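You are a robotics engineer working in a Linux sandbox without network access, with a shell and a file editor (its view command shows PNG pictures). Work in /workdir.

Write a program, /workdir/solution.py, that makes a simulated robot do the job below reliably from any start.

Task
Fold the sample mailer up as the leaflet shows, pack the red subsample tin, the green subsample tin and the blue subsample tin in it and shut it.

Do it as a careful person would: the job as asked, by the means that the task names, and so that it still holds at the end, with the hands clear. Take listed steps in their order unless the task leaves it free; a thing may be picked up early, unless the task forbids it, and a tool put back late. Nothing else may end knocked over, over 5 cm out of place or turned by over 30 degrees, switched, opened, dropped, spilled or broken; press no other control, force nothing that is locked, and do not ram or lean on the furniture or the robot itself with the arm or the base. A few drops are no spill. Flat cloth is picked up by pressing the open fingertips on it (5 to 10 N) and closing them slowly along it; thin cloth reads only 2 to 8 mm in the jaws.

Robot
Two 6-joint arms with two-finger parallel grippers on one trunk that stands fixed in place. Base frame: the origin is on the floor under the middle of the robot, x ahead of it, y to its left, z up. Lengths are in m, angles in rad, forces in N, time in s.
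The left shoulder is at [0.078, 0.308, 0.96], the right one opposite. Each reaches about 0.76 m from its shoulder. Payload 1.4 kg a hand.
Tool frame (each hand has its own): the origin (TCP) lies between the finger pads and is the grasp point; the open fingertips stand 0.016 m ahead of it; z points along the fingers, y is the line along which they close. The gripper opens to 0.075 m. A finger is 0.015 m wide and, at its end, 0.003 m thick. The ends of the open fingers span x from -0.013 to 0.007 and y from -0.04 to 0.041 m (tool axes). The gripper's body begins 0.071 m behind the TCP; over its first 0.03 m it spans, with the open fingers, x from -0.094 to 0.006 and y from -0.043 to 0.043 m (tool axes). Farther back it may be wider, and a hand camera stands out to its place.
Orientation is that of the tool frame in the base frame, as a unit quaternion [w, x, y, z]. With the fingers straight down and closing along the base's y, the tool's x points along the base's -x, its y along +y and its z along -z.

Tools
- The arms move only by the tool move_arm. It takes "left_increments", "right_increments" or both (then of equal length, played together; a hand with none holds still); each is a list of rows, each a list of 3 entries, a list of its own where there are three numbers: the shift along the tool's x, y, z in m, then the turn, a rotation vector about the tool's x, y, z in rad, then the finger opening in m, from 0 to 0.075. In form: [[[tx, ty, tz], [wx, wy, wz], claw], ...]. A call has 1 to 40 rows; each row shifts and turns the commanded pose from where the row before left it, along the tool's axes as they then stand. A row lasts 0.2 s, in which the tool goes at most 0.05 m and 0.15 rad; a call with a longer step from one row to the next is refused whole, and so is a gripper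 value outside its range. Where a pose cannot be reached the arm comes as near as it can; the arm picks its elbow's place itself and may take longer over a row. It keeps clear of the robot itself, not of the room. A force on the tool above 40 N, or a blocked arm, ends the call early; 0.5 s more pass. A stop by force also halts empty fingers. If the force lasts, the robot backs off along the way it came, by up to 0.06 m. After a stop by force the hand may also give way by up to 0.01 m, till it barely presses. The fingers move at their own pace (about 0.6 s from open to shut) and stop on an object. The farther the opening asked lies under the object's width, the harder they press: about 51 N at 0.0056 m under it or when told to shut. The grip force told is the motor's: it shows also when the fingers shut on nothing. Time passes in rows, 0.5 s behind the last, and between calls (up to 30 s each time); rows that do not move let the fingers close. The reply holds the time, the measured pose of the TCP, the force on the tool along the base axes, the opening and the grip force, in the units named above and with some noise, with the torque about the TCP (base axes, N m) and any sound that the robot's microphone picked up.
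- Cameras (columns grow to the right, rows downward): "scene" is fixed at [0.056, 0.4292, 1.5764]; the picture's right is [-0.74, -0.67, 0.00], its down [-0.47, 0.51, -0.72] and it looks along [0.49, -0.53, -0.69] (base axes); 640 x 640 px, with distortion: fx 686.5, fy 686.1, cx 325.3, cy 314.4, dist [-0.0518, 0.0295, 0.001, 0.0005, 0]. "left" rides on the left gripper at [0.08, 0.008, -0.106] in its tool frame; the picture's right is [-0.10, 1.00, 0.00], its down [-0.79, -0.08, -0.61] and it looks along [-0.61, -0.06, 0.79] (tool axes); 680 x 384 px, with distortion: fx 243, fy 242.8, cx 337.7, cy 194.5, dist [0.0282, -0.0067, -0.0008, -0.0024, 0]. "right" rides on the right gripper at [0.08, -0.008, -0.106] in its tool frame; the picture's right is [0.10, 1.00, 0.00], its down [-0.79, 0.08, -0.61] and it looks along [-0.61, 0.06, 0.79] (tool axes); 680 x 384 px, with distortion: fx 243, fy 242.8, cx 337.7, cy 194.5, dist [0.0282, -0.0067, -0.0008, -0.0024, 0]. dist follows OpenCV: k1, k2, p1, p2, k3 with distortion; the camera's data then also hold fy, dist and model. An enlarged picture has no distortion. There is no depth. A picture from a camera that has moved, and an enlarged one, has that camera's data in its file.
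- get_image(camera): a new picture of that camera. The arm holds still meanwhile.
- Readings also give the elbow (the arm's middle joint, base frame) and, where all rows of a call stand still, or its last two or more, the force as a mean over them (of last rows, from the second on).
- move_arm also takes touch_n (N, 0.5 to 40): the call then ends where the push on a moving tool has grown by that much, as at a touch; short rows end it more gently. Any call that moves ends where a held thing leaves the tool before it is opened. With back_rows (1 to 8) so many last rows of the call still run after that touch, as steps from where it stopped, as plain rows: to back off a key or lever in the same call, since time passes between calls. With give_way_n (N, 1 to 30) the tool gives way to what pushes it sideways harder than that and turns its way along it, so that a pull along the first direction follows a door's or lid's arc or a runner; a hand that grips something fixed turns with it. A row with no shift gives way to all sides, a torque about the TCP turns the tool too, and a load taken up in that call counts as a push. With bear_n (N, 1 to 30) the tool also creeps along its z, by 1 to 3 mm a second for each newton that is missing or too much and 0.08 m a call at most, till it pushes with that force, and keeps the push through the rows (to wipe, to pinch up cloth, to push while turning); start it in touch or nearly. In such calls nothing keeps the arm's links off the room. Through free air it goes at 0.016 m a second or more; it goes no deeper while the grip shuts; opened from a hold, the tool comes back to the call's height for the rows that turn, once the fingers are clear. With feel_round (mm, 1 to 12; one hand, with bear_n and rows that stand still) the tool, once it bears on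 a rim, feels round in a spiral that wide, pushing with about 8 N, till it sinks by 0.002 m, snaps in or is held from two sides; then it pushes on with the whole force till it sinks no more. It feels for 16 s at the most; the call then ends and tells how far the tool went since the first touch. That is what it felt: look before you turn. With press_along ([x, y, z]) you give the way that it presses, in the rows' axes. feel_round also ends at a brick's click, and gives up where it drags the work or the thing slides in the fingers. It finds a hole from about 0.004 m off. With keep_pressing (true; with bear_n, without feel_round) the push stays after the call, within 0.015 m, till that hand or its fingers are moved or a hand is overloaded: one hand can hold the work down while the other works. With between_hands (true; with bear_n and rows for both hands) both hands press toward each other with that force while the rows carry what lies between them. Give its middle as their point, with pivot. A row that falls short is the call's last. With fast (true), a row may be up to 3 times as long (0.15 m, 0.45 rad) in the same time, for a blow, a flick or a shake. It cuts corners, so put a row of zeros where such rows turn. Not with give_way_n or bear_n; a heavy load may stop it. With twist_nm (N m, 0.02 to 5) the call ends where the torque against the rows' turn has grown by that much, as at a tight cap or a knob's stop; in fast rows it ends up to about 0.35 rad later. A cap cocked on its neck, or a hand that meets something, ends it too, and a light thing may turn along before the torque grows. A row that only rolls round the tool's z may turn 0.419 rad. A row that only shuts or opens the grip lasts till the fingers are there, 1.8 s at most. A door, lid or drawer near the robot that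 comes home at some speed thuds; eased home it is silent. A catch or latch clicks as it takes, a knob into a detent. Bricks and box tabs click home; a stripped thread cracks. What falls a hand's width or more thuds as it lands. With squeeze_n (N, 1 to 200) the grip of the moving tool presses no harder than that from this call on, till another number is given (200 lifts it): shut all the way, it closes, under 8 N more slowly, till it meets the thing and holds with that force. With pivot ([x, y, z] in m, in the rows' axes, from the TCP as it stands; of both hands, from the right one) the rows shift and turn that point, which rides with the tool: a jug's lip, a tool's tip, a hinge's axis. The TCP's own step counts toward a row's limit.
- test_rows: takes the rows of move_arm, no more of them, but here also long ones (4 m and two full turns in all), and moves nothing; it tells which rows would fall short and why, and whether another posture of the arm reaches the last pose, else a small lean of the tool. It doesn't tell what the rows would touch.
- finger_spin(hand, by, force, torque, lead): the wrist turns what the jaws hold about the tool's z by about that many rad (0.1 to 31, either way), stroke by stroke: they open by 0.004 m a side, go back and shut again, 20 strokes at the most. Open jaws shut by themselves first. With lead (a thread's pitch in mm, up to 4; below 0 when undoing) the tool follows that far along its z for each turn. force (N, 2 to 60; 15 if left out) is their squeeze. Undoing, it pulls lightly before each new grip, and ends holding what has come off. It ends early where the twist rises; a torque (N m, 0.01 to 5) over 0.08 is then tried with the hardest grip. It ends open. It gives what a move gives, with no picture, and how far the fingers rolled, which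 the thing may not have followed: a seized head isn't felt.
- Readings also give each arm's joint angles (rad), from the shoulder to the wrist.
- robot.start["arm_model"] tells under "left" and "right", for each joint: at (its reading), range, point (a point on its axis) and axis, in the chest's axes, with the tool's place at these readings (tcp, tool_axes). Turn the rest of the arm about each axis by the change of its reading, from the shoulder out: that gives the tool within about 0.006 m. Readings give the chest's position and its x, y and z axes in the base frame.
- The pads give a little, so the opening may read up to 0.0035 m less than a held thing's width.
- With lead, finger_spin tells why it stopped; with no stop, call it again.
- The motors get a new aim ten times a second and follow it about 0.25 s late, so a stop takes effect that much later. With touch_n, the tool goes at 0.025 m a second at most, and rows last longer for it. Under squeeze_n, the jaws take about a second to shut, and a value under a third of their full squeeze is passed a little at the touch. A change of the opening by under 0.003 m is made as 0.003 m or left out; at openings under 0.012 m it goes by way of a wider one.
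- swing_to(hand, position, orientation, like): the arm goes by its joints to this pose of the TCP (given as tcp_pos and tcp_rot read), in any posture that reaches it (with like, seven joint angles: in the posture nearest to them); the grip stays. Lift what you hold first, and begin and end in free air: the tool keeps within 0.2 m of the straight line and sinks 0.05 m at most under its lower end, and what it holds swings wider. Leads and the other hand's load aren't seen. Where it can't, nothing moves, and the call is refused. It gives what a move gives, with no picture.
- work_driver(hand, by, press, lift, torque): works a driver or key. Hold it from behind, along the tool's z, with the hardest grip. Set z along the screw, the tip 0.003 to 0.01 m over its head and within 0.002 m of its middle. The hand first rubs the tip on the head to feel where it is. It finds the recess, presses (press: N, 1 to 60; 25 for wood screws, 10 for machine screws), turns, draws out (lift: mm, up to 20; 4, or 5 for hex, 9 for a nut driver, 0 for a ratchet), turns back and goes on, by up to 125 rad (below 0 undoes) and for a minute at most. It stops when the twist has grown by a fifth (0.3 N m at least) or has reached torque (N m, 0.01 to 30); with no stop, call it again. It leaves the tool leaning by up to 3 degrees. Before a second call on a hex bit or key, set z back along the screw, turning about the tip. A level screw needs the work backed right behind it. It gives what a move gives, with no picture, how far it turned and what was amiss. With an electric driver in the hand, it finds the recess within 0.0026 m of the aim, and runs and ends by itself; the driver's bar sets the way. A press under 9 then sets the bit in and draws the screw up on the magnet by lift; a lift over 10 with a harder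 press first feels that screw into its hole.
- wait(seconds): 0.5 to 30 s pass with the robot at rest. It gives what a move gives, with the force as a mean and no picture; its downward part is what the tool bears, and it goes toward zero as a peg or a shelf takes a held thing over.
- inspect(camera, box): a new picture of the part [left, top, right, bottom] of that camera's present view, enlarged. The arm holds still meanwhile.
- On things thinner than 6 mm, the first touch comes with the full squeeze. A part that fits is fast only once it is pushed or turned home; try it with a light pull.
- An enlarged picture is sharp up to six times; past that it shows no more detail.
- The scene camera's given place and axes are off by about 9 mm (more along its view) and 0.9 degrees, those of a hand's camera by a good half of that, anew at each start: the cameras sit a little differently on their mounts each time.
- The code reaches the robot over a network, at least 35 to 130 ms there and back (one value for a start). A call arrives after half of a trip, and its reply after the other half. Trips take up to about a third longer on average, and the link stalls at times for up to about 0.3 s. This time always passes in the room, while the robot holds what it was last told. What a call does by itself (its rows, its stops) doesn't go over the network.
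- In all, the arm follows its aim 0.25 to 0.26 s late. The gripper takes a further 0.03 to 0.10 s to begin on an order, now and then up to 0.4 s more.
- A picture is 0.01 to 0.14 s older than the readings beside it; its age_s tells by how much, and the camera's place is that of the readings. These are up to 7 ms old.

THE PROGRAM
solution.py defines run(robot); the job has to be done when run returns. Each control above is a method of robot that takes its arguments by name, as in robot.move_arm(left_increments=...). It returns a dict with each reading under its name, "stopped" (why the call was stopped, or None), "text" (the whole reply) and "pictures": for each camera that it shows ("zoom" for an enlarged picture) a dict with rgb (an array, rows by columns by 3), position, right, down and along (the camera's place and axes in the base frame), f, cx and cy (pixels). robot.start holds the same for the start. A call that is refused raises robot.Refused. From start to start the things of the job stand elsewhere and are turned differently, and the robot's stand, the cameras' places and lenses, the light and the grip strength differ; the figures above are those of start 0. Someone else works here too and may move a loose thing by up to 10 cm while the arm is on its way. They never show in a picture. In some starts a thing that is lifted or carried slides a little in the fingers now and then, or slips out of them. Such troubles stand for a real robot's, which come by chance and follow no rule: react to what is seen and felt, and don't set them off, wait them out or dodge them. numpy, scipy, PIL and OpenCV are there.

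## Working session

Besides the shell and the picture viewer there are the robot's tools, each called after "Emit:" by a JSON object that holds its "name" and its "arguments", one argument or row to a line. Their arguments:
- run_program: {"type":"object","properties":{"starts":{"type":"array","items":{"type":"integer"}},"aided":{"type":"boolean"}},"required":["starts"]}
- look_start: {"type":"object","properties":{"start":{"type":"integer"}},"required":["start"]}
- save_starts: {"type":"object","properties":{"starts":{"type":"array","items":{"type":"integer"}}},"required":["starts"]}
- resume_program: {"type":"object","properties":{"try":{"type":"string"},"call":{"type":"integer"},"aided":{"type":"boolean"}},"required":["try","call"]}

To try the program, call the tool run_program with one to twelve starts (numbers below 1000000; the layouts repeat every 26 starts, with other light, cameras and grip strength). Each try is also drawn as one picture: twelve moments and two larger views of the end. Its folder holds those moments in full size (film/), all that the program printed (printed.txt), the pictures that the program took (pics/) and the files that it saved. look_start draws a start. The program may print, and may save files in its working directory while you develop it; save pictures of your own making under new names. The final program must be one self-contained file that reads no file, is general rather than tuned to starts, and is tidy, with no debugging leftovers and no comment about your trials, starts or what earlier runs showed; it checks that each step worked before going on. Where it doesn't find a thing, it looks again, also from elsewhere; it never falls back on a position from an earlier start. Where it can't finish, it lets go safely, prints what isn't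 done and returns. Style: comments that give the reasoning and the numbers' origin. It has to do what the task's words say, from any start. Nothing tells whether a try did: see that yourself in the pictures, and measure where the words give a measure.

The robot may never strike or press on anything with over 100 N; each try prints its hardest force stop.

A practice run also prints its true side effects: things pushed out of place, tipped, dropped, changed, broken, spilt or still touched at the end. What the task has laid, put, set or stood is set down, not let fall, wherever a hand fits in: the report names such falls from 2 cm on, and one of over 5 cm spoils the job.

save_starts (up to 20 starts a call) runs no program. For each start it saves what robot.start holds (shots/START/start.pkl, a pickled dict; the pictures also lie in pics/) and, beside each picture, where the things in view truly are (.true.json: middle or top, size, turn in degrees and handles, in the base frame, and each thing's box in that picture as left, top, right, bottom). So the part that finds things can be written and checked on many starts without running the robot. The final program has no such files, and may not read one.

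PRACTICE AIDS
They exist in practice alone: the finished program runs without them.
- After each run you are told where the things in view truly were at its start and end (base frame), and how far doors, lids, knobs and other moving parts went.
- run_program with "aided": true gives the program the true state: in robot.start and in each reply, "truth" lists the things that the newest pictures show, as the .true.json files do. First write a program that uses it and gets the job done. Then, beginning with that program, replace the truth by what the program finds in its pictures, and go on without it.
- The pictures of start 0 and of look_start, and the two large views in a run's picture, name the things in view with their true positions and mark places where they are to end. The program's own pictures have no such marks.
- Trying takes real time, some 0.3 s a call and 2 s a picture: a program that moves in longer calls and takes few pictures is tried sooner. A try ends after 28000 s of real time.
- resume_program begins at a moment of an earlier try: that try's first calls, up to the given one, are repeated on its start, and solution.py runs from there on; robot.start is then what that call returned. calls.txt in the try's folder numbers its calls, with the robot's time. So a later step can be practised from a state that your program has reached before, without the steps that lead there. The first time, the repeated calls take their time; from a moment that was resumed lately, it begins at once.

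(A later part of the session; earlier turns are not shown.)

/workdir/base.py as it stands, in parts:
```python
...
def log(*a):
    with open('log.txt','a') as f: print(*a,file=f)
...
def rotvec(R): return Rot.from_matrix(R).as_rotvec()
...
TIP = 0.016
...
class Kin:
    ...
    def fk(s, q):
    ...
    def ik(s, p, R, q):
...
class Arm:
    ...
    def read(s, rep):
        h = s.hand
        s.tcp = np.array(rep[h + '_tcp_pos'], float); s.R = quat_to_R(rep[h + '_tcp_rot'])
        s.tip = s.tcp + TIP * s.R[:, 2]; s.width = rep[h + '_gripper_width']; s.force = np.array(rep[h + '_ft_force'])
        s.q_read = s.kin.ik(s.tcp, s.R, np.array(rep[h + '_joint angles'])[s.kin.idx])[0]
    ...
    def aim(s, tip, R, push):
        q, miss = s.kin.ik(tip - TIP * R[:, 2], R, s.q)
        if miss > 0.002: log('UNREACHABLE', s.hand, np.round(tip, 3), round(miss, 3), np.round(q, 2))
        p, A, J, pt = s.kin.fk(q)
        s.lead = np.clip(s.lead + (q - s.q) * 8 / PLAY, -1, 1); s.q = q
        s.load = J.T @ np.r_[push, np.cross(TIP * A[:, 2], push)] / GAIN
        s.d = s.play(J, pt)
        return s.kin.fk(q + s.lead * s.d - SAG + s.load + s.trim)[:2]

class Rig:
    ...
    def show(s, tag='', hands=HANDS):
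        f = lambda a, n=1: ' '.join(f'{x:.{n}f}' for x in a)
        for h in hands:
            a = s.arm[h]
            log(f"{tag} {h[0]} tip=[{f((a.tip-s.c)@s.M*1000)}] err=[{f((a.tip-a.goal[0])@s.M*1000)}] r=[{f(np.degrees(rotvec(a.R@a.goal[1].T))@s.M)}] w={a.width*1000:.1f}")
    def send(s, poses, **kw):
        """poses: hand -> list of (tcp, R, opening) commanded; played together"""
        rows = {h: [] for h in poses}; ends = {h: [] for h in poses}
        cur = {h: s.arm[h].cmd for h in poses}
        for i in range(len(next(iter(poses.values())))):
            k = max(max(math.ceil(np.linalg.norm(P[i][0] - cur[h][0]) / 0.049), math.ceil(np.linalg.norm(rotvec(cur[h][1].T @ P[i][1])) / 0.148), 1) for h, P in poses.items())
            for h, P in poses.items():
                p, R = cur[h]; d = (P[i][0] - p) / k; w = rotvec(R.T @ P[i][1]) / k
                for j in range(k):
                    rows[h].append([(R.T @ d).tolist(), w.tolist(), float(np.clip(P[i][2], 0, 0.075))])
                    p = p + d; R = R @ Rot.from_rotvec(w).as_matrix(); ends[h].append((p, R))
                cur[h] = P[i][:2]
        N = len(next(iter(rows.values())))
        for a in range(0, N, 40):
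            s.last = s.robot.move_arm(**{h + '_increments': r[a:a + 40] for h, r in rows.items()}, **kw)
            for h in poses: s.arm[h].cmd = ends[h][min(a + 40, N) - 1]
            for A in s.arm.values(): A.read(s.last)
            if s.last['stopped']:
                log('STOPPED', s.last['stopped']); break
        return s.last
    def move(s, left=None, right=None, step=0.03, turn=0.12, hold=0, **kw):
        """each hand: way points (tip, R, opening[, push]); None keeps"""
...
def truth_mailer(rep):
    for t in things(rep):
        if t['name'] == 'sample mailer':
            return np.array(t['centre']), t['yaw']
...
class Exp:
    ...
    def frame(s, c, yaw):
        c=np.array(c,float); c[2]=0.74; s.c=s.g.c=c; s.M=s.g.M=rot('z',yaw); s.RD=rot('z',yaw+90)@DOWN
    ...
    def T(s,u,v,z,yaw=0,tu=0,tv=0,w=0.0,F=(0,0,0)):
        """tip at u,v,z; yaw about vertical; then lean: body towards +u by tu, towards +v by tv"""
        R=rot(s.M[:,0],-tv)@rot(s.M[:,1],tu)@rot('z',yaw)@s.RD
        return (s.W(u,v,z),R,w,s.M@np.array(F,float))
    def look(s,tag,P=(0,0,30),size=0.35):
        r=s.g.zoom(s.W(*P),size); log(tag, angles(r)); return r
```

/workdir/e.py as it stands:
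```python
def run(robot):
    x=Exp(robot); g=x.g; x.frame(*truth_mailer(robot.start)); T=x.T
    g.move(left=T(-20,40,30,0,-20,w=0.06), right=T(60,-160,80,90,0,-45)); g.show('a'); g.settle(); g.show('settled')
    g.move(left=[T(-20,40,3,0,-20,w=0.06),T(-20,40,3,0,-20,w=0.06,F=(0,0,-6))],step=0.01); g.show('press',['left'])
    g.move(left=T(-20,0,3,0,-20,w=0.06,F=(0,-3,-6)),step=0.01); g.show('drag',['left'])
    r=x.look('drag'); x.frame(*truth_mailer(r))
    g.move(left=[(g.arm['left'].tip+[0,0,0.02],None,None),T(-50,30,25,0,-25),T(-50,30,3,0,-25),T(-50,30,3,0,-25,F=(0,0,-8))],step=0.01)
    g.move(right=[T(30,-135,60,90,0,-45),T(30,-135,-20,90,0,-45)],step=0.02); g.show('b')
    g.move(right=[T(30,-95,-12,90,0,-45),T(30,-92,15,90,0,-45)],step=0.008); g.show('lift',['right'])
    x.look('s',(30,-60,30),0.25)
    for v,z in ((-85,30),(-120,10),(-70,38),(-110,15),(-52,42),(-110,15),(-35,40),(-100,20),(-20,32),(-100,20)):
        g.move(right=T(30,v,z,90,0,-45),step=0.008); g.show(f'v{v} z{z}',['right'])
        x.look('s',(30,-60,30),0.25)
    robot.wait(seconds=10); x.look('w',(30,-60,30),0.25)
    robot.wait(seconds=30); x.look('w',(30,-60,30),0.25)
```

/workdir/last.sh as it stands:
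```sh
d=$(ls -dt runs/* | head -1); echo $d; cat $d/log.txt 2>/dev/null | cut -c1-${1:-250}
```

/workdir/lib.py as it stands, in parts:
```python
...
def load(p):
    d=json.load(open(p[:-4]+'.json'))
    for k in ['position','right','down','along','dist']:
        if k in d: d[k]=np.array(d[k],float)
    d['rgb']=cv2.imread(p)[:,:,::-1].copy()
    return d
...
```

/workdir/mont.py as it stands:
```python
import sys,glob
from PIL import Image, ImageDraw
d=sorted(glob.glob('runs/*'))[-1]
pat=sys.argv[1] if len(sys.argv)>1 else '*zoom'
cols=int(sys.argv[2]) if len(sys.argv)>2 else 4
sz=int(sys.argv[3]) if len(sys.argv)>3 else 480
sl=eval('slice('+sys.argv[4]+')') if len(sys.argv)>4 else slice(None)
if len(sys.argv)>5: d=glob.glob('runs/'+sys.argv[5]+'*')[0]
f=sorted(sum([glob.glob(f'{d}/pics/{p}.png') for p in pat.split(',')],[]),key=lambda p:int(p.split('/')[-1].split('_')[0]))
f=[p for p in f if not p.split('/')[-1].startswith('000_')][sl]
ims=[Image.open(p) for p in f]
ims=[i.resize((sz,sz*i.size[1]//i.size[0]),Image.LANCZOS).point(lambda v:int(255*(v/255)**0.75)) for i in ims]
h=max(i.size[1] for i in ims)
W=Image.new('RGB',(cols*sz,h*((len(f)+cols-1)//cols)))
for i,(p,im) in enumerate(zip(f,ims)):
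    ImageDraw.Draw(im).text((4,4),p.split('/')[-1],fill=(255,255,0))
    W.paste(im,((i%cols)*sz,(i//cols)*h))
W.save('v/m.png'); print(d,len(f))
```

```bash
cd /workdir; sh last.sh; python3 mont.py '*zoom' 5 300
```

```text
runs/011_start2
UNREACHABLE left [ 0.437 -0.092  0.78 ] 0.011 [0.67 1.55 0.03 1.41 1.27 0.48]
UNREACHABLE left [ 0.444 -0.118  0.77 ] 0.03 [0.69 1.57 0.03 1.37 1.26 0.49]
a l tip=[-27.9 18.8 35.5] err=[-7.9 -21.2 5.5] r=[2.0 -0.6 0.0] w=60.1
a r tip=[60.7 -159.3 86.1] err=[0.7 0.7 6.1] r=[-2.4 1.5 -3.3] w=0.0
STOPPED stopped in row 1 (left hand): the force on the tool passed its limit at 40 N (the readings are from after the stop); the commanded pose is now the measured one
STOPPED stopped in row 3 (left hand): the force on the tool passed its limit at 40 N (the readings are from after the stop); the commanded pose is now the measured one
settled l tip=[-36.0 2.8 16.5] err=[-16.0 -37.2 -13.5] r=[-0.9 -0.7 0.5] w=59.8
settled r tip=[59.8 -158.0 86.7] err=[-0.2 2.0 6.7] r=[-1.9 1.6 -3.4] w=0.0
UNREACHABLE left [ 0.444 -0.118  0.761] 0.029 [0.69 1.59 0.03 1.35 1.26 0.49]
UNREACHABLE left [ 0.444 -0.118  0.752] 0.028 [0.69 1.6  0.03 1.34 1.26 0.49]
UNREACHABLE left [ 0.444 -0.118  0.743] 0.028 [0.69 1.62 0.03 1.32 1.26 0.49]
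UNREACHABLE left [ 0.444 -0.118  0.743] 0.028 [0.69 1.62 0.03 1.32 1.26 0.49]
UNREACHABLE left [ 0.444 -0.118  0.743] 0.028 [0.69 1.62 0.03 1.32 1.26 0.49]
UNREACHABLE left [ 0.444 -0.118  0.743] 0.028 [0.69 1.62 0.03 1.32 1.26 0.49]
press l tip=[-4.5 93.8 253.3] err=[15.5 53.8 250.3] r=[34.9 -16.0 2.2] w=60.1
UNREACHABLE left [ 0.435 -0.115  0.743] 0.019 [0.7  1.62 0.03 1.32 1.26 0.5 ]
UNREACHABLE left [ 0.425 -0.113  0.743] 0.01 [0.71 1.63 0.03 1.33 1.26 0.51]
UNREACHABLE left [ 0.405 -0.109  0.743] 0.278 [0.73 2.06 0.03 1.54 1.27 0.52]
drag l tip=[-0.3 45.2 70.3] err=[19.7 45.2 67.3] r=[10.6 -3.0 1.1] w=60.1
drag M[396, -125, 741] -103 tilt0
UNREACHABLE left [ 0.409 -0.111  0.751] 0.286 [0.73 2.06 0.03 1.54 1.27 0.52]
UNREACHABLE left [ 0.413 -0.114  0.759] 0.293 [0.72 2.06 0.03 1.54 1.26 0.52]
UNREACHABLE left [ 0.416 -0.117  0.767] 0.301 [0.72 2.06 0.03 1.54 1.26 0.52]
UNREACHABLE left [ 0.42  -0.119  0.775] 0.309 [0.72 2.06 0.03 1.54 1.26 0.52]
UNREACHABLE left [ 0.423 -0.122  0.783] 0.317 [0.72 2.06 0.03 1.54 1.26 0.52]
UNREACHABLE left [ 0.427 -0.125  0.791] 0.325 [0.72 2.06 0.03 1.54 1.26 0.52]
UNREACHABLE left [ 0.431 -0.127  0.799] 0.333 [0.72 2.06 0.03 1.54 1.26 0.52]
UNREACHABLE left [ 0.434 -0.13   0.807] 0.342 [0.72 2.06 0.03 1.54 1.26 0.52]
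UNREACHABLE left [ 0.438 -0.133  0.814] 0.35 [0.72 2.06 0.03 1.54 1.26 0.52]
UNREACHABLE left [ 0.441 -0.135  0.822] 0.358 [0.72 2.06 0.03 1.54 1.26 0.52]
UNREACHABLE left [ 0.445 -0.138  0.83 ] 0.366 [0.72 2.06 0.03 1.54 1.26 0.52]
UNREACHABLE left [ 0.444 -0.132  0.823] 0.357 [0.71 2.06 0.03 1.54 1.25 0.51]
UNREACHABLE left [ 0.443 -0.126  0.816] 0.349 [0.7  2.06 0.03 1.54 1.24 0.5 ]
UNREACHABLE left [ 0.442 -0.12   0.809] 0.34 [0.69 2.06 0.03 1.54 1.23 0.49]
UNREACHABLE left [ 0.441 -0.114  0.801] 0.331 [0.68 2.06 0.03 1.54 1.22 0.48]
UNREACHABLE left [ 0.44  -0.107  0.794] 0.322 [0.67 2.06 0.03 1.54 1.21 0.47]
UNREACHABLE left [ 0.439 -0.101  0.787] 0.314 [0.66 2.06 0.03 1.54 1.2  0.46]
UNREACHABLE left [ 0.438 -0.095  0.78 ] 0.305 [0.65 2.06 0.03 1.54 1.19 0.46]
UNREACHABLE left [ 0.437 -0.089  0.772] 0.296 [0.64 2.06 0.03 1.54 1.18 0.45]
UNREACHABLE left [ 0.436 -0.083  0.765] 0.288 [0.63 2.06 0.03 1.54 1.17 0.44]
UNREACHABLE left [ 0.436 -0.083  0.758] 0.283 [0.63 2.06 0.03 1.54 1.17 0.44]
UNREACHABLE left [ 0.436 -0.083  0.75 ] 0.278 [0.63 2.06 0.03 1.54 1.17 0.44]
UNREACHABLE left [ 0.436 -0.083  0.743] 0.274 [0.63 2.06 0.03 1.54 1.17 0.44]
UNREACHABLE left [ 0.436 -0.083  0.743] 0.274 [0.63 2.06 0.03 1.54 1.17 0.44]
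UNREACHABLE left [ 0.436 -0.083  0.743] 0.274 [0.63 2.06 0.03 1.54 1.17 0.44]
UNREACHABLE left [ 0.436 -0.083  0.743] 0.274 [0.63 2.06 0.03 1.54 1.17 0.44]
UNREACHABLE left [ 0.436 -0.083  0.743] 0.274 [0.63 2.06 0.03 1.54 1.17 0.44]
b l tip=[-12.7 76.5 97.6] err=[37.3 46.5 94.6] r=[12.5 -8.5 -0.3] w=0.0
b r tip=[28.6 -130.6 35.2] err=[-1.4 4.4 55.2] r=[-7.6 5.1 -10.6] w=0.0
lift r tip=[53.3 -90.2 59.7] err=[23.3 1.8 44.7] r=[-8.2 3.0 -10.2] w=0.0
s M[396, -125, 741] -103 tilt0
v-85 z30 r tip=[57.3 -83.2 70.6] err=[27.3 1.8 40.6] r=[-8.3 2.3 -10.7] w=0.0
s M[396, -125, 741] -103 tilt0
v-120 z10 r tip=[43.1 -116.6 59.3] err=[13.1 3.4 49.3] r=[-8.1 3.4 -10.5] w=0.0
s M[396, -125, 741] -103 tilt0
v-70 z38 r tip=[50.3 -60.8 81.5] err=[20.3 9.2 43.5] r=[-7.4 4.2 -11.1] w=0.0
s M[396, -125, 741] -103 tilt0
v-110 z15 r tip=[47.4 -108.8 62.8] err=[17.4 1.2 47.8] r=[-8.2 3.0 -10.5] w=0.0
s M[396, -125, 741] -103 tilt0
v-52 z42 r tip=[56.2 -42.5 83.0] err=[26.2 9.5 41.0] r=[-7.3 4.4 -11.3] w=0.0
s M[396, -125, 741] -103 tilt0
v-110 z15 r tip=[45.2 -108.5 63.5] err=[15.2 1.5 48.5] r=[-8.2 3.7 -10.4] w=0.0
s M[396, -125, 741] -103 tilt0
v-35 z40 r tip=[57.9 -25.5 78.5] err=[27.9 9.5 38.5] r=[-6.9 4.4 -11.1] w=0.0
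s M[396, -125, 741] -103 tilt0
v-100 z20 r tip=[51.7 -99.1 63.8] err=[21.7 0.9 43.8] r=[-8.4 2.7 -10.1] w=0.0
s M[396, -125, 741] -103 tilt0
v-20 z32 r tip=[61.9 -14.8 66.6] err=[31.9 5.2 34.6] r=[-7.2 4.0 -11.0] w=0.0
s M[396, -125, 741] -103 tilt0
v-100 z20 r tip=[52.5 -100.1 62.1] err=[22.5 -0.1 42.1] r=[-8.6 2.5 -10.1] w=0.0
s M[396, -125, 741] -103 tilt0
w M[396, -125, 741] -103 tilt0
w M[396, -125, 741] -103 tilt0
runs/011_start2 14
```

View /workdir/v/m.png

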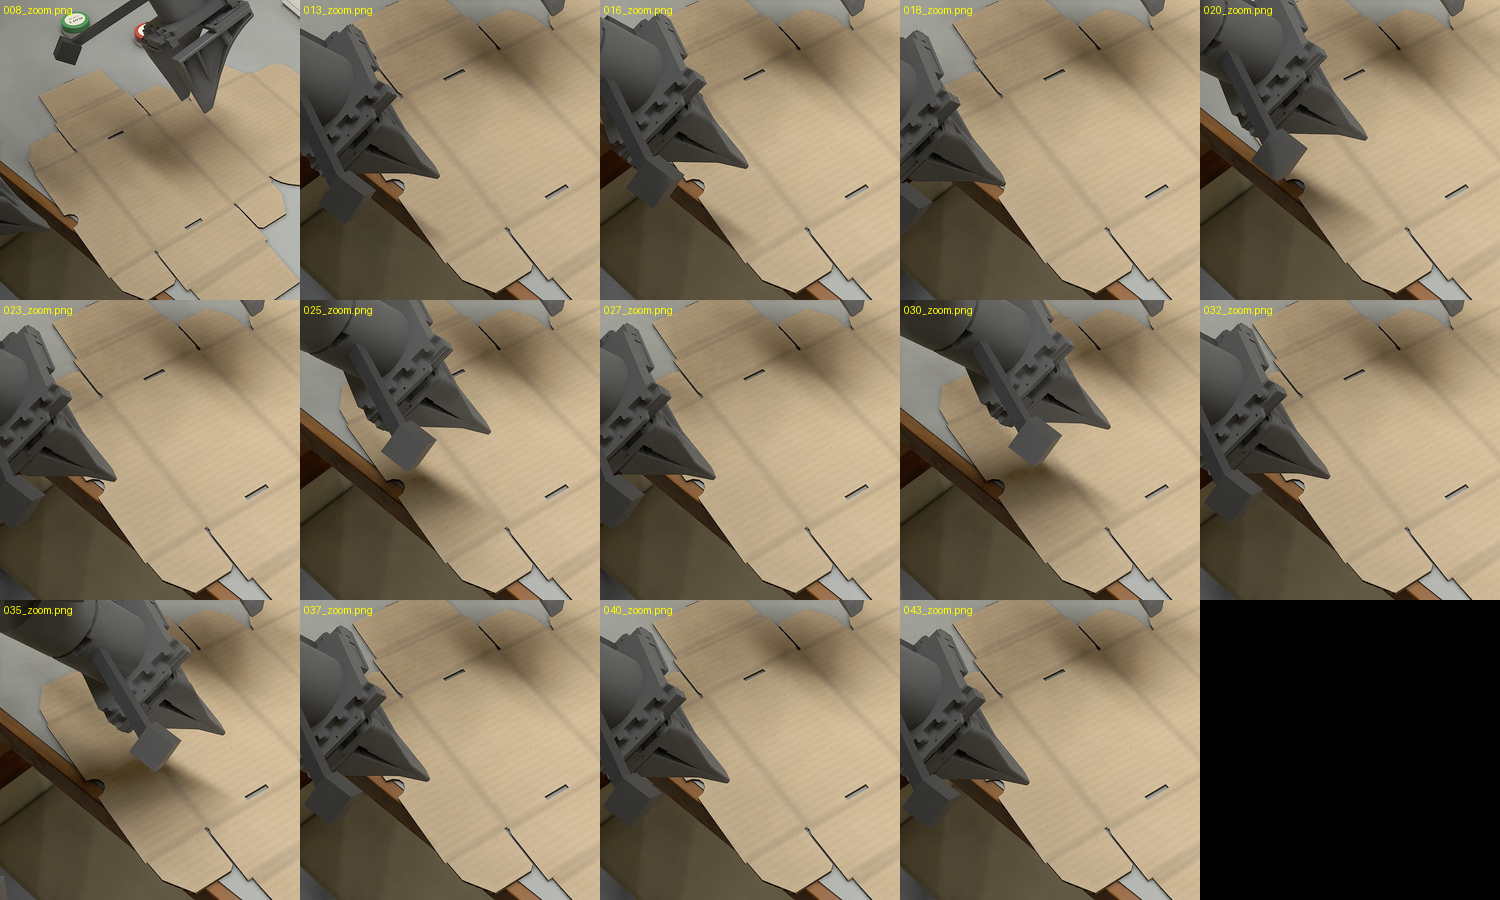

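```bash
cd /workdir; python3 - <<'E'
s=open('base.py').read()
s=s.replace("if miss > 0.002: log('UNREACHABLE', s.hand, np.round(tip, 3), round(miss, 3), np.round(q, 2))",
"if miss > 0.001 or (q < s.kin.lo + 0.04).any() or (q > s.kin.hi - 0.04).any() or q[2] < 0.2: raise RuntimeError(f'UNREACHABLE {s.hand} {np.round(tip, 3)} {miss:.3f} {np.round(q, 2)}')")
s=s.replace("""log('STOPPED', s.last['stopped']); break""","""raise RuntimeError('STOPPED ' + s.last['stopped'])""")
open('base.py','w').write(s)
E
cat > mock.py <<'E'
import sys,pickle,json,os,copy
src=open('solution.py').read(); G={}; exec(compile(src,'solution.py','exec'),G)
import numpy as np
from scipy.spatial.transform import Rotation as Rot
G['log']=(lambda *a:print(*a)) if len(sys.argv)>2 else (lambda *a:None)
class Mock:
    class Refused(Exception): pass
    def __init__(s,n):
        s.start=pickle.load(open(f'shots/{n}/start.pkl','rb'))
        s.start['truth']=json.load(open(f'shots/{n}/pics/000_scene.true.json'))['things']
        s.K={h:G['Kin'](s.start,h) for h in ('left','right')}; s.q={h:s.K[h].at.copy() for h in s.K}; s.qc=copy.deepcopy(s.q)
        s.cmd={h:(np.array(s.start[h+'_tcp_pos']),G['quat_to_R'](s.start[h+'_tcp_rot'])) for h in s.K}; s.rep=dict(s.start); s.n=0; s.t=0
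    def move_arm(s,**kw):
        s.n+=1; s.rep=dict(s.rep)
        for h in s.K:
            rows=kw.get(h+'_increments')
            if not rows: continue
            p,R=s.cmd[h]
            for t,w,g in rows:
                assert np.linalg.norm(t)<=0.05 and np.linalg.norm(w)<=0.15
                p=p+R@t; R=R@Rot.from_rotvec(w).as_matrix()
                s.qc[h]=s.K[h].ik(p,R,s.qc[h])[0]; c=s.qc[h]+G['SAG']; s.q[h]=np.clip(s.q[h],c-G['PLAY'],c+G['PLAY'])
            s.cmd[h]=(p,R); a,A=s.K[h].fk(s.q[h])[:2]
            s.rep[h+'_tcp_pos']=a.tolist(); s.rep[h+'_tcp_rot']=G['R_to_quat'](A); s.rep[h+'_gripper_width']=g
            s.rep[h+'_joint angles']=np.insert(s.q[h],2,0).tolist(); n=len(rows)
        s.t+=n*0.2+0.6; s.rep['time']=s.t
        return s.rep
    def wait(s,seconds): return s.rep
    def inspect(s,camera,box): r=dict(s.start); r['pictures']={'zoom':s.start['pictures'][camera]}; return r
    def get_image(s,camera): return s.start
for n in sys.argv[1].split(','):
    m=Mock(int(n))
    try: G['run'](m); print(n,'ok',m.n,round(m.t))
    except RuntimeError as e: print(n,'call',m.n,e)
E
cat base.py e.py > solution.py; python3 mock.py 14,6,4,15,22
```

```text
14 ok 18 40
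6 ok 18 40
4 ok 18 40
15 ok 18 39
22 ok 18 39
```

Emit:
{"name": "run_program", "arguments": {
  "starts": [14],
  "aided": true
}}

```text
start 14: the program ran to its end; ended at 81 s after 34 calls; force stops 0; side effects: mailer is still touched; picture: runs/012_start14/film.png
truly, at the start (base frame, m): sample mailer middle [0.415, -0.036, 0.741], turned -94.0 degrees; subsample tin middle [0.647, 0.247, 0.749], turned -32.0 degrees; sample mailer inside top [0.419, -0.037, 0.743], turned -94.0 degrees; subsample tin middle [0.669, 0.095, 0.749], turned 157.0 degrees; subsample tin middle [0.541, -0.316, 0.749], turned -140.0 degrees; sample mailer right front ear middle [0.329, -0.143, 0.741], turned to -0.0 degrees (shut 90.0, open 0.0); sample mailer right wall top middle [0.405, -0.191, 0.741], turned to -0.0 degrees (shut 90.0, open 0.0); sample mailer right outer wall middle [0.407, -0.158, 0.741], turned to -0.0 degrees (shut 90.0, open 0.0); sample mailer right inner wall middle [0.402, -0.222, 0.741], turned to -0.0 degrees (shut 90.0, open 0.0); sample mailer right back ear middle [0.486, -0.154, 0.741], turned to 0.0 degrees (shut 90.0, open 0.0); sample mailer front wall middle [0.335, -0.031, 0.741], turned to -0.0 degrees (shut 90.0, open 0.0); sample mailer back wall middle [0.496, -0.042, 0.741], turned to -0.0 degrees (shut 90.0, open 0.0); sample mailer right lid wing middle [0.568, -0.15, 0.741], turned to 0.0 degrees (shut 90.0, open 0.0); sample mailer left front ear middle [0.344, 0.081, 0.741], turned to -0.0 degrees (shut 90.0, open 0.0); sample mailer lid middle [0.574, -0.047, 0.741], turned to -0.0 degrees (shut 90.0, open 0.0); sample mailer left outer wall middle [0.423, 0.086, 0.741], turned to -0.0 degrees (shut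 90.0, open 0.0)
truly, at the end (base frame, m): sample mailer middle [0.392, -0.036, 0.741], turned -92.0 degrees; subsample tin middle [0.647, 0.247, 0.749], turned -32.0 degrees; sample mailer inside top [0.396, -0.036, 0.743], turned -92.0 degrees; subsample tin middle [0.669, 0.095, 0.749], turned 157.0 degrees; subsample tin middle [0.541, -0.316, 0.749], turned -140.0 degrees; sample mailer left back ear middle [0.474, 0.074, 0.742], turned to 0.1 degrees (shut 90.0, open 0.0); sample mailer left outer wall middle [0.396, 0.086, 0.742], turned to 0.0 degrees (shut 90.0, open 0.0); sample mailer back wall middle [0.473, -0.039, 0.741], turned to 0.0 degrees (shut 90.0, open 0.0); sample mailer left wall top middle [0.397, 0.119, 0.742], turned to 0.0 degrees (shut 90.0, open 0.0); sample mailer front wall middle [0.312, -0.034, 0.742], turned to -0.0 degrees (shut 90.0, open 0.0); sample mailer right front ear middle [0.31, -0.146, 0.742], turned to 0.0 degrees (shut 90.0, open 0.0); sample mailer left front ear middle [0.316, 0.078, 0.742], turned to 0.0 degrees (shut 90.0, open 0.0); sample mailer left inner wall middle [0.398, 0.15, 0.742], turned to -0.0 degrees (shut 90.0, open 0.0); sample mailer left lid wing middle [0.555, 0.062, 0.742], turned to 0.0 degrees (shut 90.0, open 0.0); sample mailer lid middle [0.552, -0.041, 0.742], turned to -0.0 degrees (shut 90.0, open 0.0); sample mailer right outer wall middle [0.389, -0.159, 0.742], turned to 0.0 degrees (shut 90.0, open 0.0)
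truly, parts that move: sample mailer right front ear turns from 90 (shut) to 0 (open) degrees: -0 at the start, -0 to -0 on the way, 0 at the end; sample mailer right wall top turns from 90 (shut) to 0 (open) degrees: -0 at the start, -0 to -0 on the way, -0 at the end; sample mailer right outer wall turns from 90 (shut) to 0 (open) degrees: -0 at the start, -0 to 0.1 on the way, 0 at the end; sample mailer right inner wall turns from 90 (shut) to 0 (open) degrees: -0 at the start, -0 to -0 on the way, -0 at the end; sample mailer right back ear turns from 90 (shut) to 0 (open) degrees: 0 at the start, 0 to 0 on the way, 0 at the end; sample mailer front wall turns from 90 (shut) to 0 (open) degrees: -0 at the start, -0 to -0 on the way, -0 at the end; sample mailer back wall turns from 90 (shut) to 0 (open) degrees: -0 at the start, -0 to 0.1 on the way, 0 at the end; sample mailer right lid wing turns from 90 (shut) to 0 (open) degrees: 0 at the start, 0 to 0 on the way, 0 at the end
```

```bash
cd /workdir; sh last.sh; python3 mont.py '*zoom' 5 300
```

```text
runs/012_start14
a l tip=[-20.1 40.5 26.4] err=[-0.1 0.5 -3.6] r=[0.4 0.2 -0.0] w=60.0
a r tip=[66.7 -156.1 86.7] err=[6.7 3.9 6.7] r=[-1.1 0.2 -2.4] w=0.0
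settled l tip=[-19.4 38.2 30.3] err=[0.6 -1.8 0.3] r=[-0.4 0.0 -0.3] w=60.0
settled r tip=[66.3 -155.8 87.0] err=[6.3 4.2 7.0] r=[-0.8 -0.0 -2.1] w=0.0
press l tip=[-19.6 38.4 11.9] err=[0.4 -1.6 8.9] r=[0.1 -0.1 -0.3] w=59.6
drag l tip=[-20.7 9.4 14.7] err=[-0.7 9.4 11.7] r=[2.2 0.1 0.2] w=59.6
drag M[394, -37, 741] -92 tilt0
b l tip=[-51.2 29.1 1.9] err=[-1.2 -0.9 -1.1] r=[-0.2 -0.4 0.1] w=0.0
b r tip=[50.2 -121.9 45.1] err=[20.2 13.1 65.1] r=[-2.8 1.5 -7.4] w=0.0
lift r tip=[68.4 -87.3 67.4] err=[38.4 4.7 52.4] r=[-4.1 -0.9 -7.0] w=0.0
s M[392, -36, 741] -92 tilt0
v-85 z30 r tip=[61.6 -74.1 83.7] err=[31.6 10.9 53.7] r=[-3.8 -0.2 -7.1] w=0.0
s M[392, -36, 741] -92 tilt0
v-120 z10 r tip=[65.5 -115.2 64.8] err=[35.5 4.8 54.8] r=[-4.6 -1.1 -6.8] w=0.0
s M[392, -36, 741] -92 tilt0
v-70 z38 r tip=[65.0 -58.1 90.6] err=[35.0 11.9 52.6] r=[-3.6 -0.1 -7.3] w=0.0
s M[392, -36, 741] -92 tilt0
v-110 z15 r tip=[66.7 -104.1 68.4] err=[36.7 5.9 53.4] r=[-4.3 -1.1 -7.0] w=0.0
s M[392, -36, 741] -92 tilt0
v-52 z42 r tip=[66.9 -40.2 92.7] err=[36.9 11.8 50.7] r=[-3.4 0.0 -7.5] w=0.0
s M[392, -36, 741] -92 tilt0
v-110 z15 r tip=[66.0 -104.5 70.3] err=[36.0 5.5 55.3] r=[-4.4 -0.9 -6.8] w=0.0
s M[392, -36, 741] -92 tilt0
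v-35 z40 r tip=[68.0 -23.2 90.9] err=[38.0 11.8 50.9] r=[-3.1 0.4 -7.5] w=0.0
s M[392, -36, 741] -92 tilt0
v-100 z20 r tip=[67.9 -93.6 72.6] err=[37.9 6.4 52.6] r=[-4.4 -0.8 -6.7] w=0.0
s M[392, -36, 741] -92 tilt0
v-20 z32 r tip=[74.1 -10.5 80.4] err=[44.1 9.5 48.4] r=[-3.6 -0.0 -7.4] w=0.0
s M[392, -36, 741] -92 tilt0
v-100 z20 r tip=[66.1 -91.7 73.9] err=[36.1 8.3 53.9] r=[-4.4 -0.9 -6.9] w=0.0
s M[392, -36, 741] -92 tilt0
w M[392, -36, 741] -92 tilt0
w M[392, -36, 741] -92 tilt0
runs/012_start14 14
```

View /workdir/v/m.png

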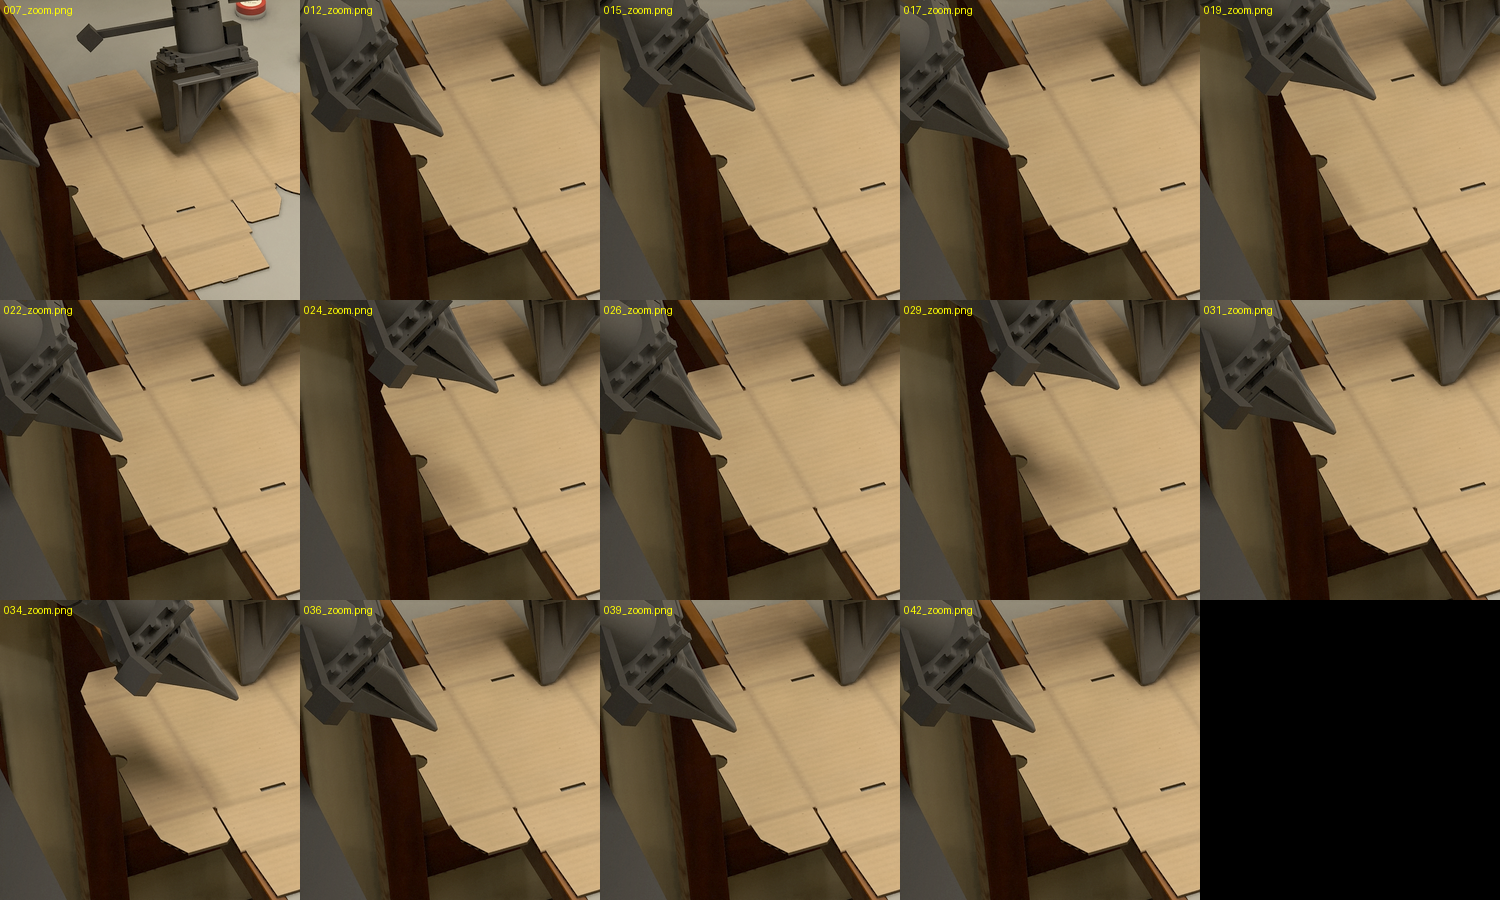

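```bash
cd /workdir; cat > e.py <<'E'
def run(robot):
    x=Exp(robot); g=x.g; x.frame([0.392,-0.036,0.74],-92); T=x.T
    def test(h,p,R):
        A=g.arm[h]; c,C=A.cmd
        r=robot.test_rows(**{h+'_increments':[[(C.T@(p-TIP*R[:,2]-c)).tolist(),rotvec(C.T@R).tolist(),0.0]]})
        return r
    r=test('right',*T(30,-135,-20,90,0,-45)[:2]); log(r['text']); log({k:v for k,v in r.items() if k not in('text','truth','pictures')})
    for a in ((30,-135,-20,90,0,-30),(30,-135,-20,90,0,-15),(30,-135,-20,0,0,-30),(30,-135,-20,45,30,-30),(30,-135,-20,0,45,0),(30,-135,-20,0,45,-30)):
        log(a,test('right',*T(*a)[:2])['text'])
    r=g.move(right=T(60,-160,80,90,0,-45)); log([ (k,v) for k,v in r.items() if not k.startswith(('left_','right_','truth','text','pictures','chest'))]); log(r['text'][:300]); log(r['text'][-400:])
E
cat base.py e.py > solution.py
```

```text
(no output)
```

Emit:
{"name": "run_program", "arguments": {
  "starts": [14]
}}

```text
start 14: the program ran to its end; ended at 4 s after 8 calls; force stops 0; side effects: none; picture: runs/013_start14/film.png
truly, at the start (base frame, m): sample mailer middle [0.415, -0.036, 0.741], turned -94.0 degrees; subsample tin middle [0.647, 0.247, 0.749], turned -32.0 degrees; sample mailer inside top [0.419, -0.037, 0.743], turned -94.0 degrees; subsample tin middle [0.669, 0.095, 0.749], turned 157.0 degrees; subsample tin middle [0.541, -0.316, 0.749], turned -140.0 degrees; sample mailer right front ear middle [0.329, -0.143, 0.741], turned to -0.0 degrees (shut 90.0, open 0.0); sample mailer right wall top middle [0.405, -0.191, 0.741], turned to -0.0 degrees (shut 90.0, open 0.0); sample mailer right outer wall middle [0.407, -0.158, 0.741], turned to -0.0 degrees (shut 90.0, open 0.0);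 sample mailer right inner wall middle [0.402, -0.222, 0.741], turned to -0.0 degrees (shut 90.0, open 0.0); sample mailer right back ear middle [0.486, -0.154, 0.741], turned to 0.0 degrees (shut 90.0, open 0.0); sample mailer front wall middle [0.335, -0.031, 0.741], turned to -0.0 degrees (shut 90.0, open 0.0); sample mailer back wall middle [0.496, -0.042, 0.741], turned to -0.0 degrees (shut 90.0, open 0.0); sample mailer right lid wing middle [0.568, -0.15, 0.741], turned to 0.0 degrees (shut 90.0, open 0.0); sample mailer left front ear middle [0.344, 0.081, 0.741], turned to -0.0 degrees (shut 90.0, open 0.0); sample mailer lid middle [0.574, -0.047, 0.741], turned to -0.0 degrees (shut 90.0, open 0.0); sample mailer left outer wall middle [0.423, 0.086, 0.741], turned to -0.0 degrees (shut 90.0, open 0.0)
truly, at the end (base frame, m): sample mailer middle [0.415, -0.036, 0.741], turned -94.0 degrees; subsample tin middle [0.647, 0.247, 0.749], turned -32.0 degrees; sample mailer inside top [0.419, -0.037, 0.743], turned -94.0 degrees; subsample tin middle [0.669, 0.095, 0.749], turned 157.0 degrees; subsample tin middle [0.541, -0.316, 0.749], turned -140.0 degrees; sample mailer right front ear middle [0.329, -0.143, 0.741], turned to -0.0 degrees (shut 90.0, open 0.0); sample mailer front wall middle [0.335, -0.031, 0.741], turned to -0.0 degrees (shut 90.0, open 0.0); sample mailer right outer wall middle [0.407, -0.158, 0.741], turned to -0.0 degrees (shut 90.0, open 0.0); sample mailer left front ear middle [0.344, 0.081, 0.741], turned to -0.0 degrees (shut 90.0, open 0.0); sample mailer right wall top middle [0.405, -0.191, 0.741], turned to -0.0 degrees (shut 90.0, open 0.0); sample mailer right inner wall middle [0.402, -0.222, 0.741], turned to -0.0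 degrees (shut 90.0, open 0.0); sample mailer left outer wall middle [0.423, 0.086, 0.741], turned to -0.0 degrees (shut 90.0, open 0.0); sample mailer right back ear middle [0.486, -0.154, 0.741], turned to 0.0 degrees (shut 90.0, open 0.0); sample mailer back wall middle [0.496, -0.042, 0.741], turned to -0.0 degrees (shut 90.0, open 0.0); sample mailer left wall top middle [0.426, 0.118, 0.741], turned to -0.0 degrees (shut 90.0, open 0.0); sample mailer left inner wall middle [0.428, 0.15, 0.741], turned to -0.0 degrees (shut 90.0, open 0.0)
truly, parts that move: sample mailer right front ear turns from 90 (shut) to 0 (open) degrees: -0 at the start, -0 to -0 on the way, -0 at the end; sample mailer right wall top turns from 90 (shut) to 0 (open) degrees: -0 at the start, -0 to -0 on the way, -0 at the end; sample mailer right outer wall turns from 90 (shut) to 0 (open) degrees: -0 at the start, -0 to -0 on the way, -0 at the end; sample mailer right inner wall turns from 90 (shut) to 0 (open) degrees: -0 at the start, -0 to -0 on the way, -0 at the end; sample mailer right back ear turns from 90 (shut) to 0 (open) degrees: 0 at the start, 0 to 0 on the way, 0 at the end; sample mailer front wall turns from 90 (shut) to 0 (open) degrees: -0 at the start, -0 to -0 on the way, -0 at the end; sample mailer back wall turns from 90 (shut) to 0 (open) degrees: -0 at the start, -0 to -0 on the way, -0 at the end; sample mailer right lid wing turns from 90 (shut) to 0 (open) degrees: 0 at the start, 0 to 0 on the way, 0 at the end
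```

```bash
cd /workdir; sh last.sh 700
```

```text
runs/013_start14
right hand would fall short: row 1 (row 1: the arm would meet the robot's body; short by 0.054 m and 0.332 rad; no clear posture reaches the last pose from here; it does with the tool turned by [-0.244, 0.384, -0.262] rad about the base axes)
{'stopped': None, 'right hand would fall short': "row 1 (row 1: the arm would meet the robot's body; short by 0.054 m and 0.332 rad; no clear posture reaches the last pose from here; it does with the tool turned by [-0.244, 0.384, -0.262] rad about the base axes)"}
(30, -135, -20, 90, 0, -30) right hand would fall short: row 1 (row 1: the arm would meet the robot's body; short by 0.014 m and 0.087 rad; no clear posture reaches the last pose from here; it does with the tool turned by [-0.157, 0.192, -0.087] rad about the base axes)
(30, -135, -20, 90, 0, -15) every row is in reach
(30, -135, -20, 0, 0, -30) right hand would fall short: row 1 (row 1: the arm would meet the robot's body; short by 0.076 m and 0.157 rad; no clear posture reaches the last pose from here)
(30, -135, -20, 45, 30, -30) right hand would fall short: row 1 (row 1: the arm would meet the robot's body; short by 0.085 m and 0.367 rad; another posture of the arm reaches the last pose)
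(30, -135, -20, 0, 45, 0) right hand would fall short: row 1 (row 1: the arm would meet the robot's body; short by 0.038 m and 0.122 rad; no clear posture reaches the last pose from here; it does with the tool turned by [-0.175, 0.14, 0.14] rad about the base axes)
(30, -135, -20, 0, 45, -30) right hand would fall short: row 1 (row 1: the arm would meet the robot's body; short by 0.089 m and 0.314 rad; another posture of the arm reaches the last pose)
[('stopped', None), ('time', 4.3), ('right hand out of reach, approached as far as the arm can', "row 16 (row 16: the arm would meet the robot's body; short by 0.013 m and 0.105 rad)"), ("right joints allow a turn about the tool's z of", [1.047, 0.0])]
time: 4.3
left_tcp_pos: [0.2649, 0.4565, 1.0043]
left_tcp_rot: [-0.007, -0.006, 1.0, 0.006]
left_ft_force: [-0.2, 0.2, -0.4]
left_ft_torque: [0.0, -0.02, 0.01]
left_gripper_width: 0.075
left_gripper_force: 0.1
left_joint angles: [-0.553, 0.093, 0.0, 1.634, 1.421, 1.588, -0.541]
left_elbow: [0.098, 0
gles: [1.342, 0.22, 0.0, 2.386, 0.414, 2.302, -0.127]
right_elbow: [0.078, -0.225, 1.2179]
right hand out of reach, approached as far as the arm can: row 16 (row 16: the arm would meet the robot's body; short by 0.013 m and 0.105 rad)
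right joints allow a turn about the tool's z of: [1.047, 0.0]
chest position: [0.0001, -0.0003, 0.96]
chest axes: [[1.0, 0.0, 0.0], [0.0, 1.0, 0.0], [0.0, 0.0, 1.0]]
```

```bash
cd /workdir; python3 - <<'E'
s=open('base.py').read()
s=s.replace("""            if s.last['stopped']:""","""            for k in s.last:
                if 'out of reach' in k: raise RuntimeError(k + s.last[k])
            if s.last['stopped']:""")
open('base.py','w').write(s)
E
cat > e.py <<'E'
def run(robot):
    x=Exp(robot); g=x.g; x.frame(*truth_mailer(robot.start)); T=x.T
    g.move(left=T(-50,20,30,0,-25), right=T(40,-125,80,90,0,-15))
    g.move(left=[T(-50,20,3,0,-25),T(-50,20,3,0,-25,F=(0,0,-8))],right=T(40,-125,-18,90,0,-15),step=0.015); g.show('b')
    g.move(right=T(40,-110,-18,90,0,-15,F=(0,2,0)),step=0.005); g.show('edge',['right'])
    def arc(a,F=2): 
        a=np.radians(a); return T(40,-52-58*np.cos(a),-18+58*np.sin(a),90,0,-15,F=(0,F*np.cos(a),-F*np.sin(a)*0))
    g.move(right=[arc(a) for a in (10,20,30,40,50)],step=0.005); g.show('arc',['right'])
    x.look('s',(30,-60,30),0.25)
    for v,z in ((-78,26),(-125,26),(-62,26),(-115,26),(-45,35),(-110,30),(-25,35),(-100,30),(-5,25),(-100,30)):
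        g.move(right=T(40,v,z,90,0,-15),step=0.008); g.show(f'v{v} z{z}',['right'])
        x.look('s',(30,-60,30),0.25)
    robot.wait(seconds=10); x.look('w',(30,-60,30),0.25)
    robot.wait(seconds=30); x.look('w',(30,-60,30),0.25)
E
cat base.py e.py > solution.py; python3 mock.py 14
```

```text
14 ok 14 35
```

Emit:
{"name": "run_program", "arguments": {
  "starts": [14],
  "aided": true
}}

```text
start 14: the program crashed; ended at 12 s after 4 calls; force stops 1, the hardest at 40 N; side effects: none; picture: runs/014_start14/film.png
truly, at the start (base frame, m): sample mailer middle [0.415, -0.036, 0.741], turned -94.0 degrees; subsample tin middle [0.647, 0.247, 0.749], turned -32.0 degrees; sample mailer inside top [0.419, -0.037, 0.743], turned -94.0 degrees; subsample tin middle [0.669, 0.095, 0.749], turned 157.0 degrees; subsample tin middle [0.541, -0.316, 0.749], turned -140.0 degrees; sample mailer right front ear middle [0.329, -0.143, 0.741], turned to -0.0 degrees (shut 90.0, open 0.0); sample mailer right wall top middle [0.405, -0.191, 0.741], turned to -0.0 degrees (shut 90.0, open 0.0); sample mailer right outer wall middle [0.407, -0.158, 0.741], turned to -0.0 degrees (shut 90.0, open 0.0); sample mailer right inner wall middle [0.402, -0.222, 0.741], turned to -0.0 degrees (shut 90.0, open 0.0); sample mailer right back ear middle [0.486, -0.154, 0.741], turned to 0.0 degrees (shut 90.0, open 0.0); sample mailer front wall middle [0.335, -0.031, 0.741], turned to -0.0 degrees (shut 90.0, open 0.0); sample mailer back wall middle [0.496, -0.042, 0.741], turned to -0.0 degrees (shut 90.0, open 0.0); sample mailer right lid wing middle [0.568, -0.15, 0.741], turned to 0.0 degrees (shut 90.0, open 0.0); sample mailer left front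 ear middle [0.344, 0.081, 0.741], turned to -0.0 degrees (shut 90.0, open 0.0); sample mailer lid middle [0.574, -0.047, 0.741], turned to -0.0 degrees (shut 90.0, open 0.0); sample mailer left outer wall middle [0.423, 0.086, 0.741], turned to -0.0 degrees (shut 90.0, open 0.0)
truly, at the end (base frame, m): sample mailer middle [0.417, -0.038, 0.742], turned -93.0 degrees; subsample tin middle [0.647, 0.247, 0.749], turned -32.0 degrees; sample mailer inside top [0.421, -0.038, 0.743], turned -93.0 degrees; subsample tin middle [0.669, 0.095, 0.749], turned 157.0 degrees; subsample tin middle [0.541, -0.316, 0.749], turned -140.0 degrees; sample mailer front wall middle [0.337, -0.034, 0.742], turned to 0.0 degrees (shut 90.0, open 0.0); sample mailer left outer wall middle [0.423, 0.085, 0.742], turned to 0.4 degrees (shut 90.0, open 0.0); sample mailer left back ear middle [0.501, 0.071, 0.742], turned to 0.2 degrees (shut 90.0, open 0.0); sample mailer back wall middle [0.497, -0.041, 0.741], turned to 0.0 degrees (shut 90.0, open 0.0); sample mailer left wall top middle [0.424, 0.117, 0.742], turned to -0.0 degrees (shut 90.0, open 0.0); sample mailer right front ear middle [0.332, -0.146, 0.742], turned to 0.0 degrees (shut 90.0, open 0.0); sample mailer left front ear middle [0.343, 0.078, 0.742], turned to 0.1 degrees (shut 90.0, open 0.0); sample mailer left inner wall middle [0.426, 0.149, 0.742], turned to -0.0 degrees (shut 90.0, open 0.0); sample mailer left lid wing middle [0.581, 0.058, 0.742], turned to 0.0 degrees (shut 90.0, open 0.0); sample mailer lid middle [0.576, -0.045, 0.742], turned to 0.1 degrees (shut 90.0, open 0.0); sample mailer right outer wall middle [0.411, -0.16, 0.742], turned to 0.0 degrees (shut 90.0, open 0.0)
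truly, parts that move: sample mailer right front ear turns from 90 (shut) to 0 (open) degrees: -0 at the start, -0 to -0 on the way, 0 at the end; sample mailer right wall top turns from 90 (shut) to 0 (open) degrees: -0 at the start, -0 to -0 on the way, -0 at the end; sample mailer right outer wall turns from 90 (shut) to 0 (open) degrees: -0 at the start, -0 to -0 on the way, 0 at the end; sample mailer right inner wall turns from 90 (shut) to 0 (open) degrees: -0 at the start, -0 to -0 on the way, -0 at the end; sample mailer right back ear turns from 90 (shut) to 0 (open) degrees: 0 at the start, 0 to 0 on the way, 0 at the end; sample mailer front wall turns from 90 (shut) to 0 (open) degrees: -0 at the start, -0 to -0 on the way, 0 at the end; sample mailer back wall turns from 90 (shut) to 0 (open) degrees: -0 at the start, -0 to -0 on the way, 0 at the end; sample mailer right lid wing turns from 90 (shut) to 0 (open) degrees: 0 at the start, 0 to 0 on the way, 0 at the end
Traceback (most recent call last):
  File "solution.py", line 188, in run
    g.move(right=[arc(a) for a in (10,20,30,40,50)],step=0.005); g.show('arc',['right'])
    ~~~~~~^^^^^^^^^^^^^^^^^^^^^^^^^^^^^^^^^^^^^^^^^^^^^^^^^^^^^
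  File "solution.py", line 135, in move
    return s.send(poses, **kw)
           ~~~~~~^^^^^^^^^^^^^
  File "solution.py", line 116, in send
    raise RuntimeError('STOPPED ' + s.last['stopped'])
RuntimeError: STOPPED stopped in row 15 (left hand): the force on the tool passed its limit at 40 N (the readings are from after the stop); the commanded pose is now the measured one
```

```bash
cd /workdir; sh last.sh; python3 mont.py '*zoom' 5 300
```

```text
runs/014_start14
b l tip=[-48.7 19.2 1.7] err=[1.3 -0.8 -1.3] r=[-0.1 0.4 0.1] w=0.0
b r tip=[40.9 -126.8 -19.8] err=[0.9 -1.8 -1.8] r=[0.1 -0.2 0.3] w=0.0
edge r tip=[33.0 -101.4 -13.4] err=[-7.0 8.6 4.6] r=[1.3 1.1 -0.0] w=0.0Traceback (most recent call last):
  File "/workdir/mont.py", line 13, in <module>
    h=max(i.size[1] for i in ims)
ValueError: max() iterable argument is empty
```

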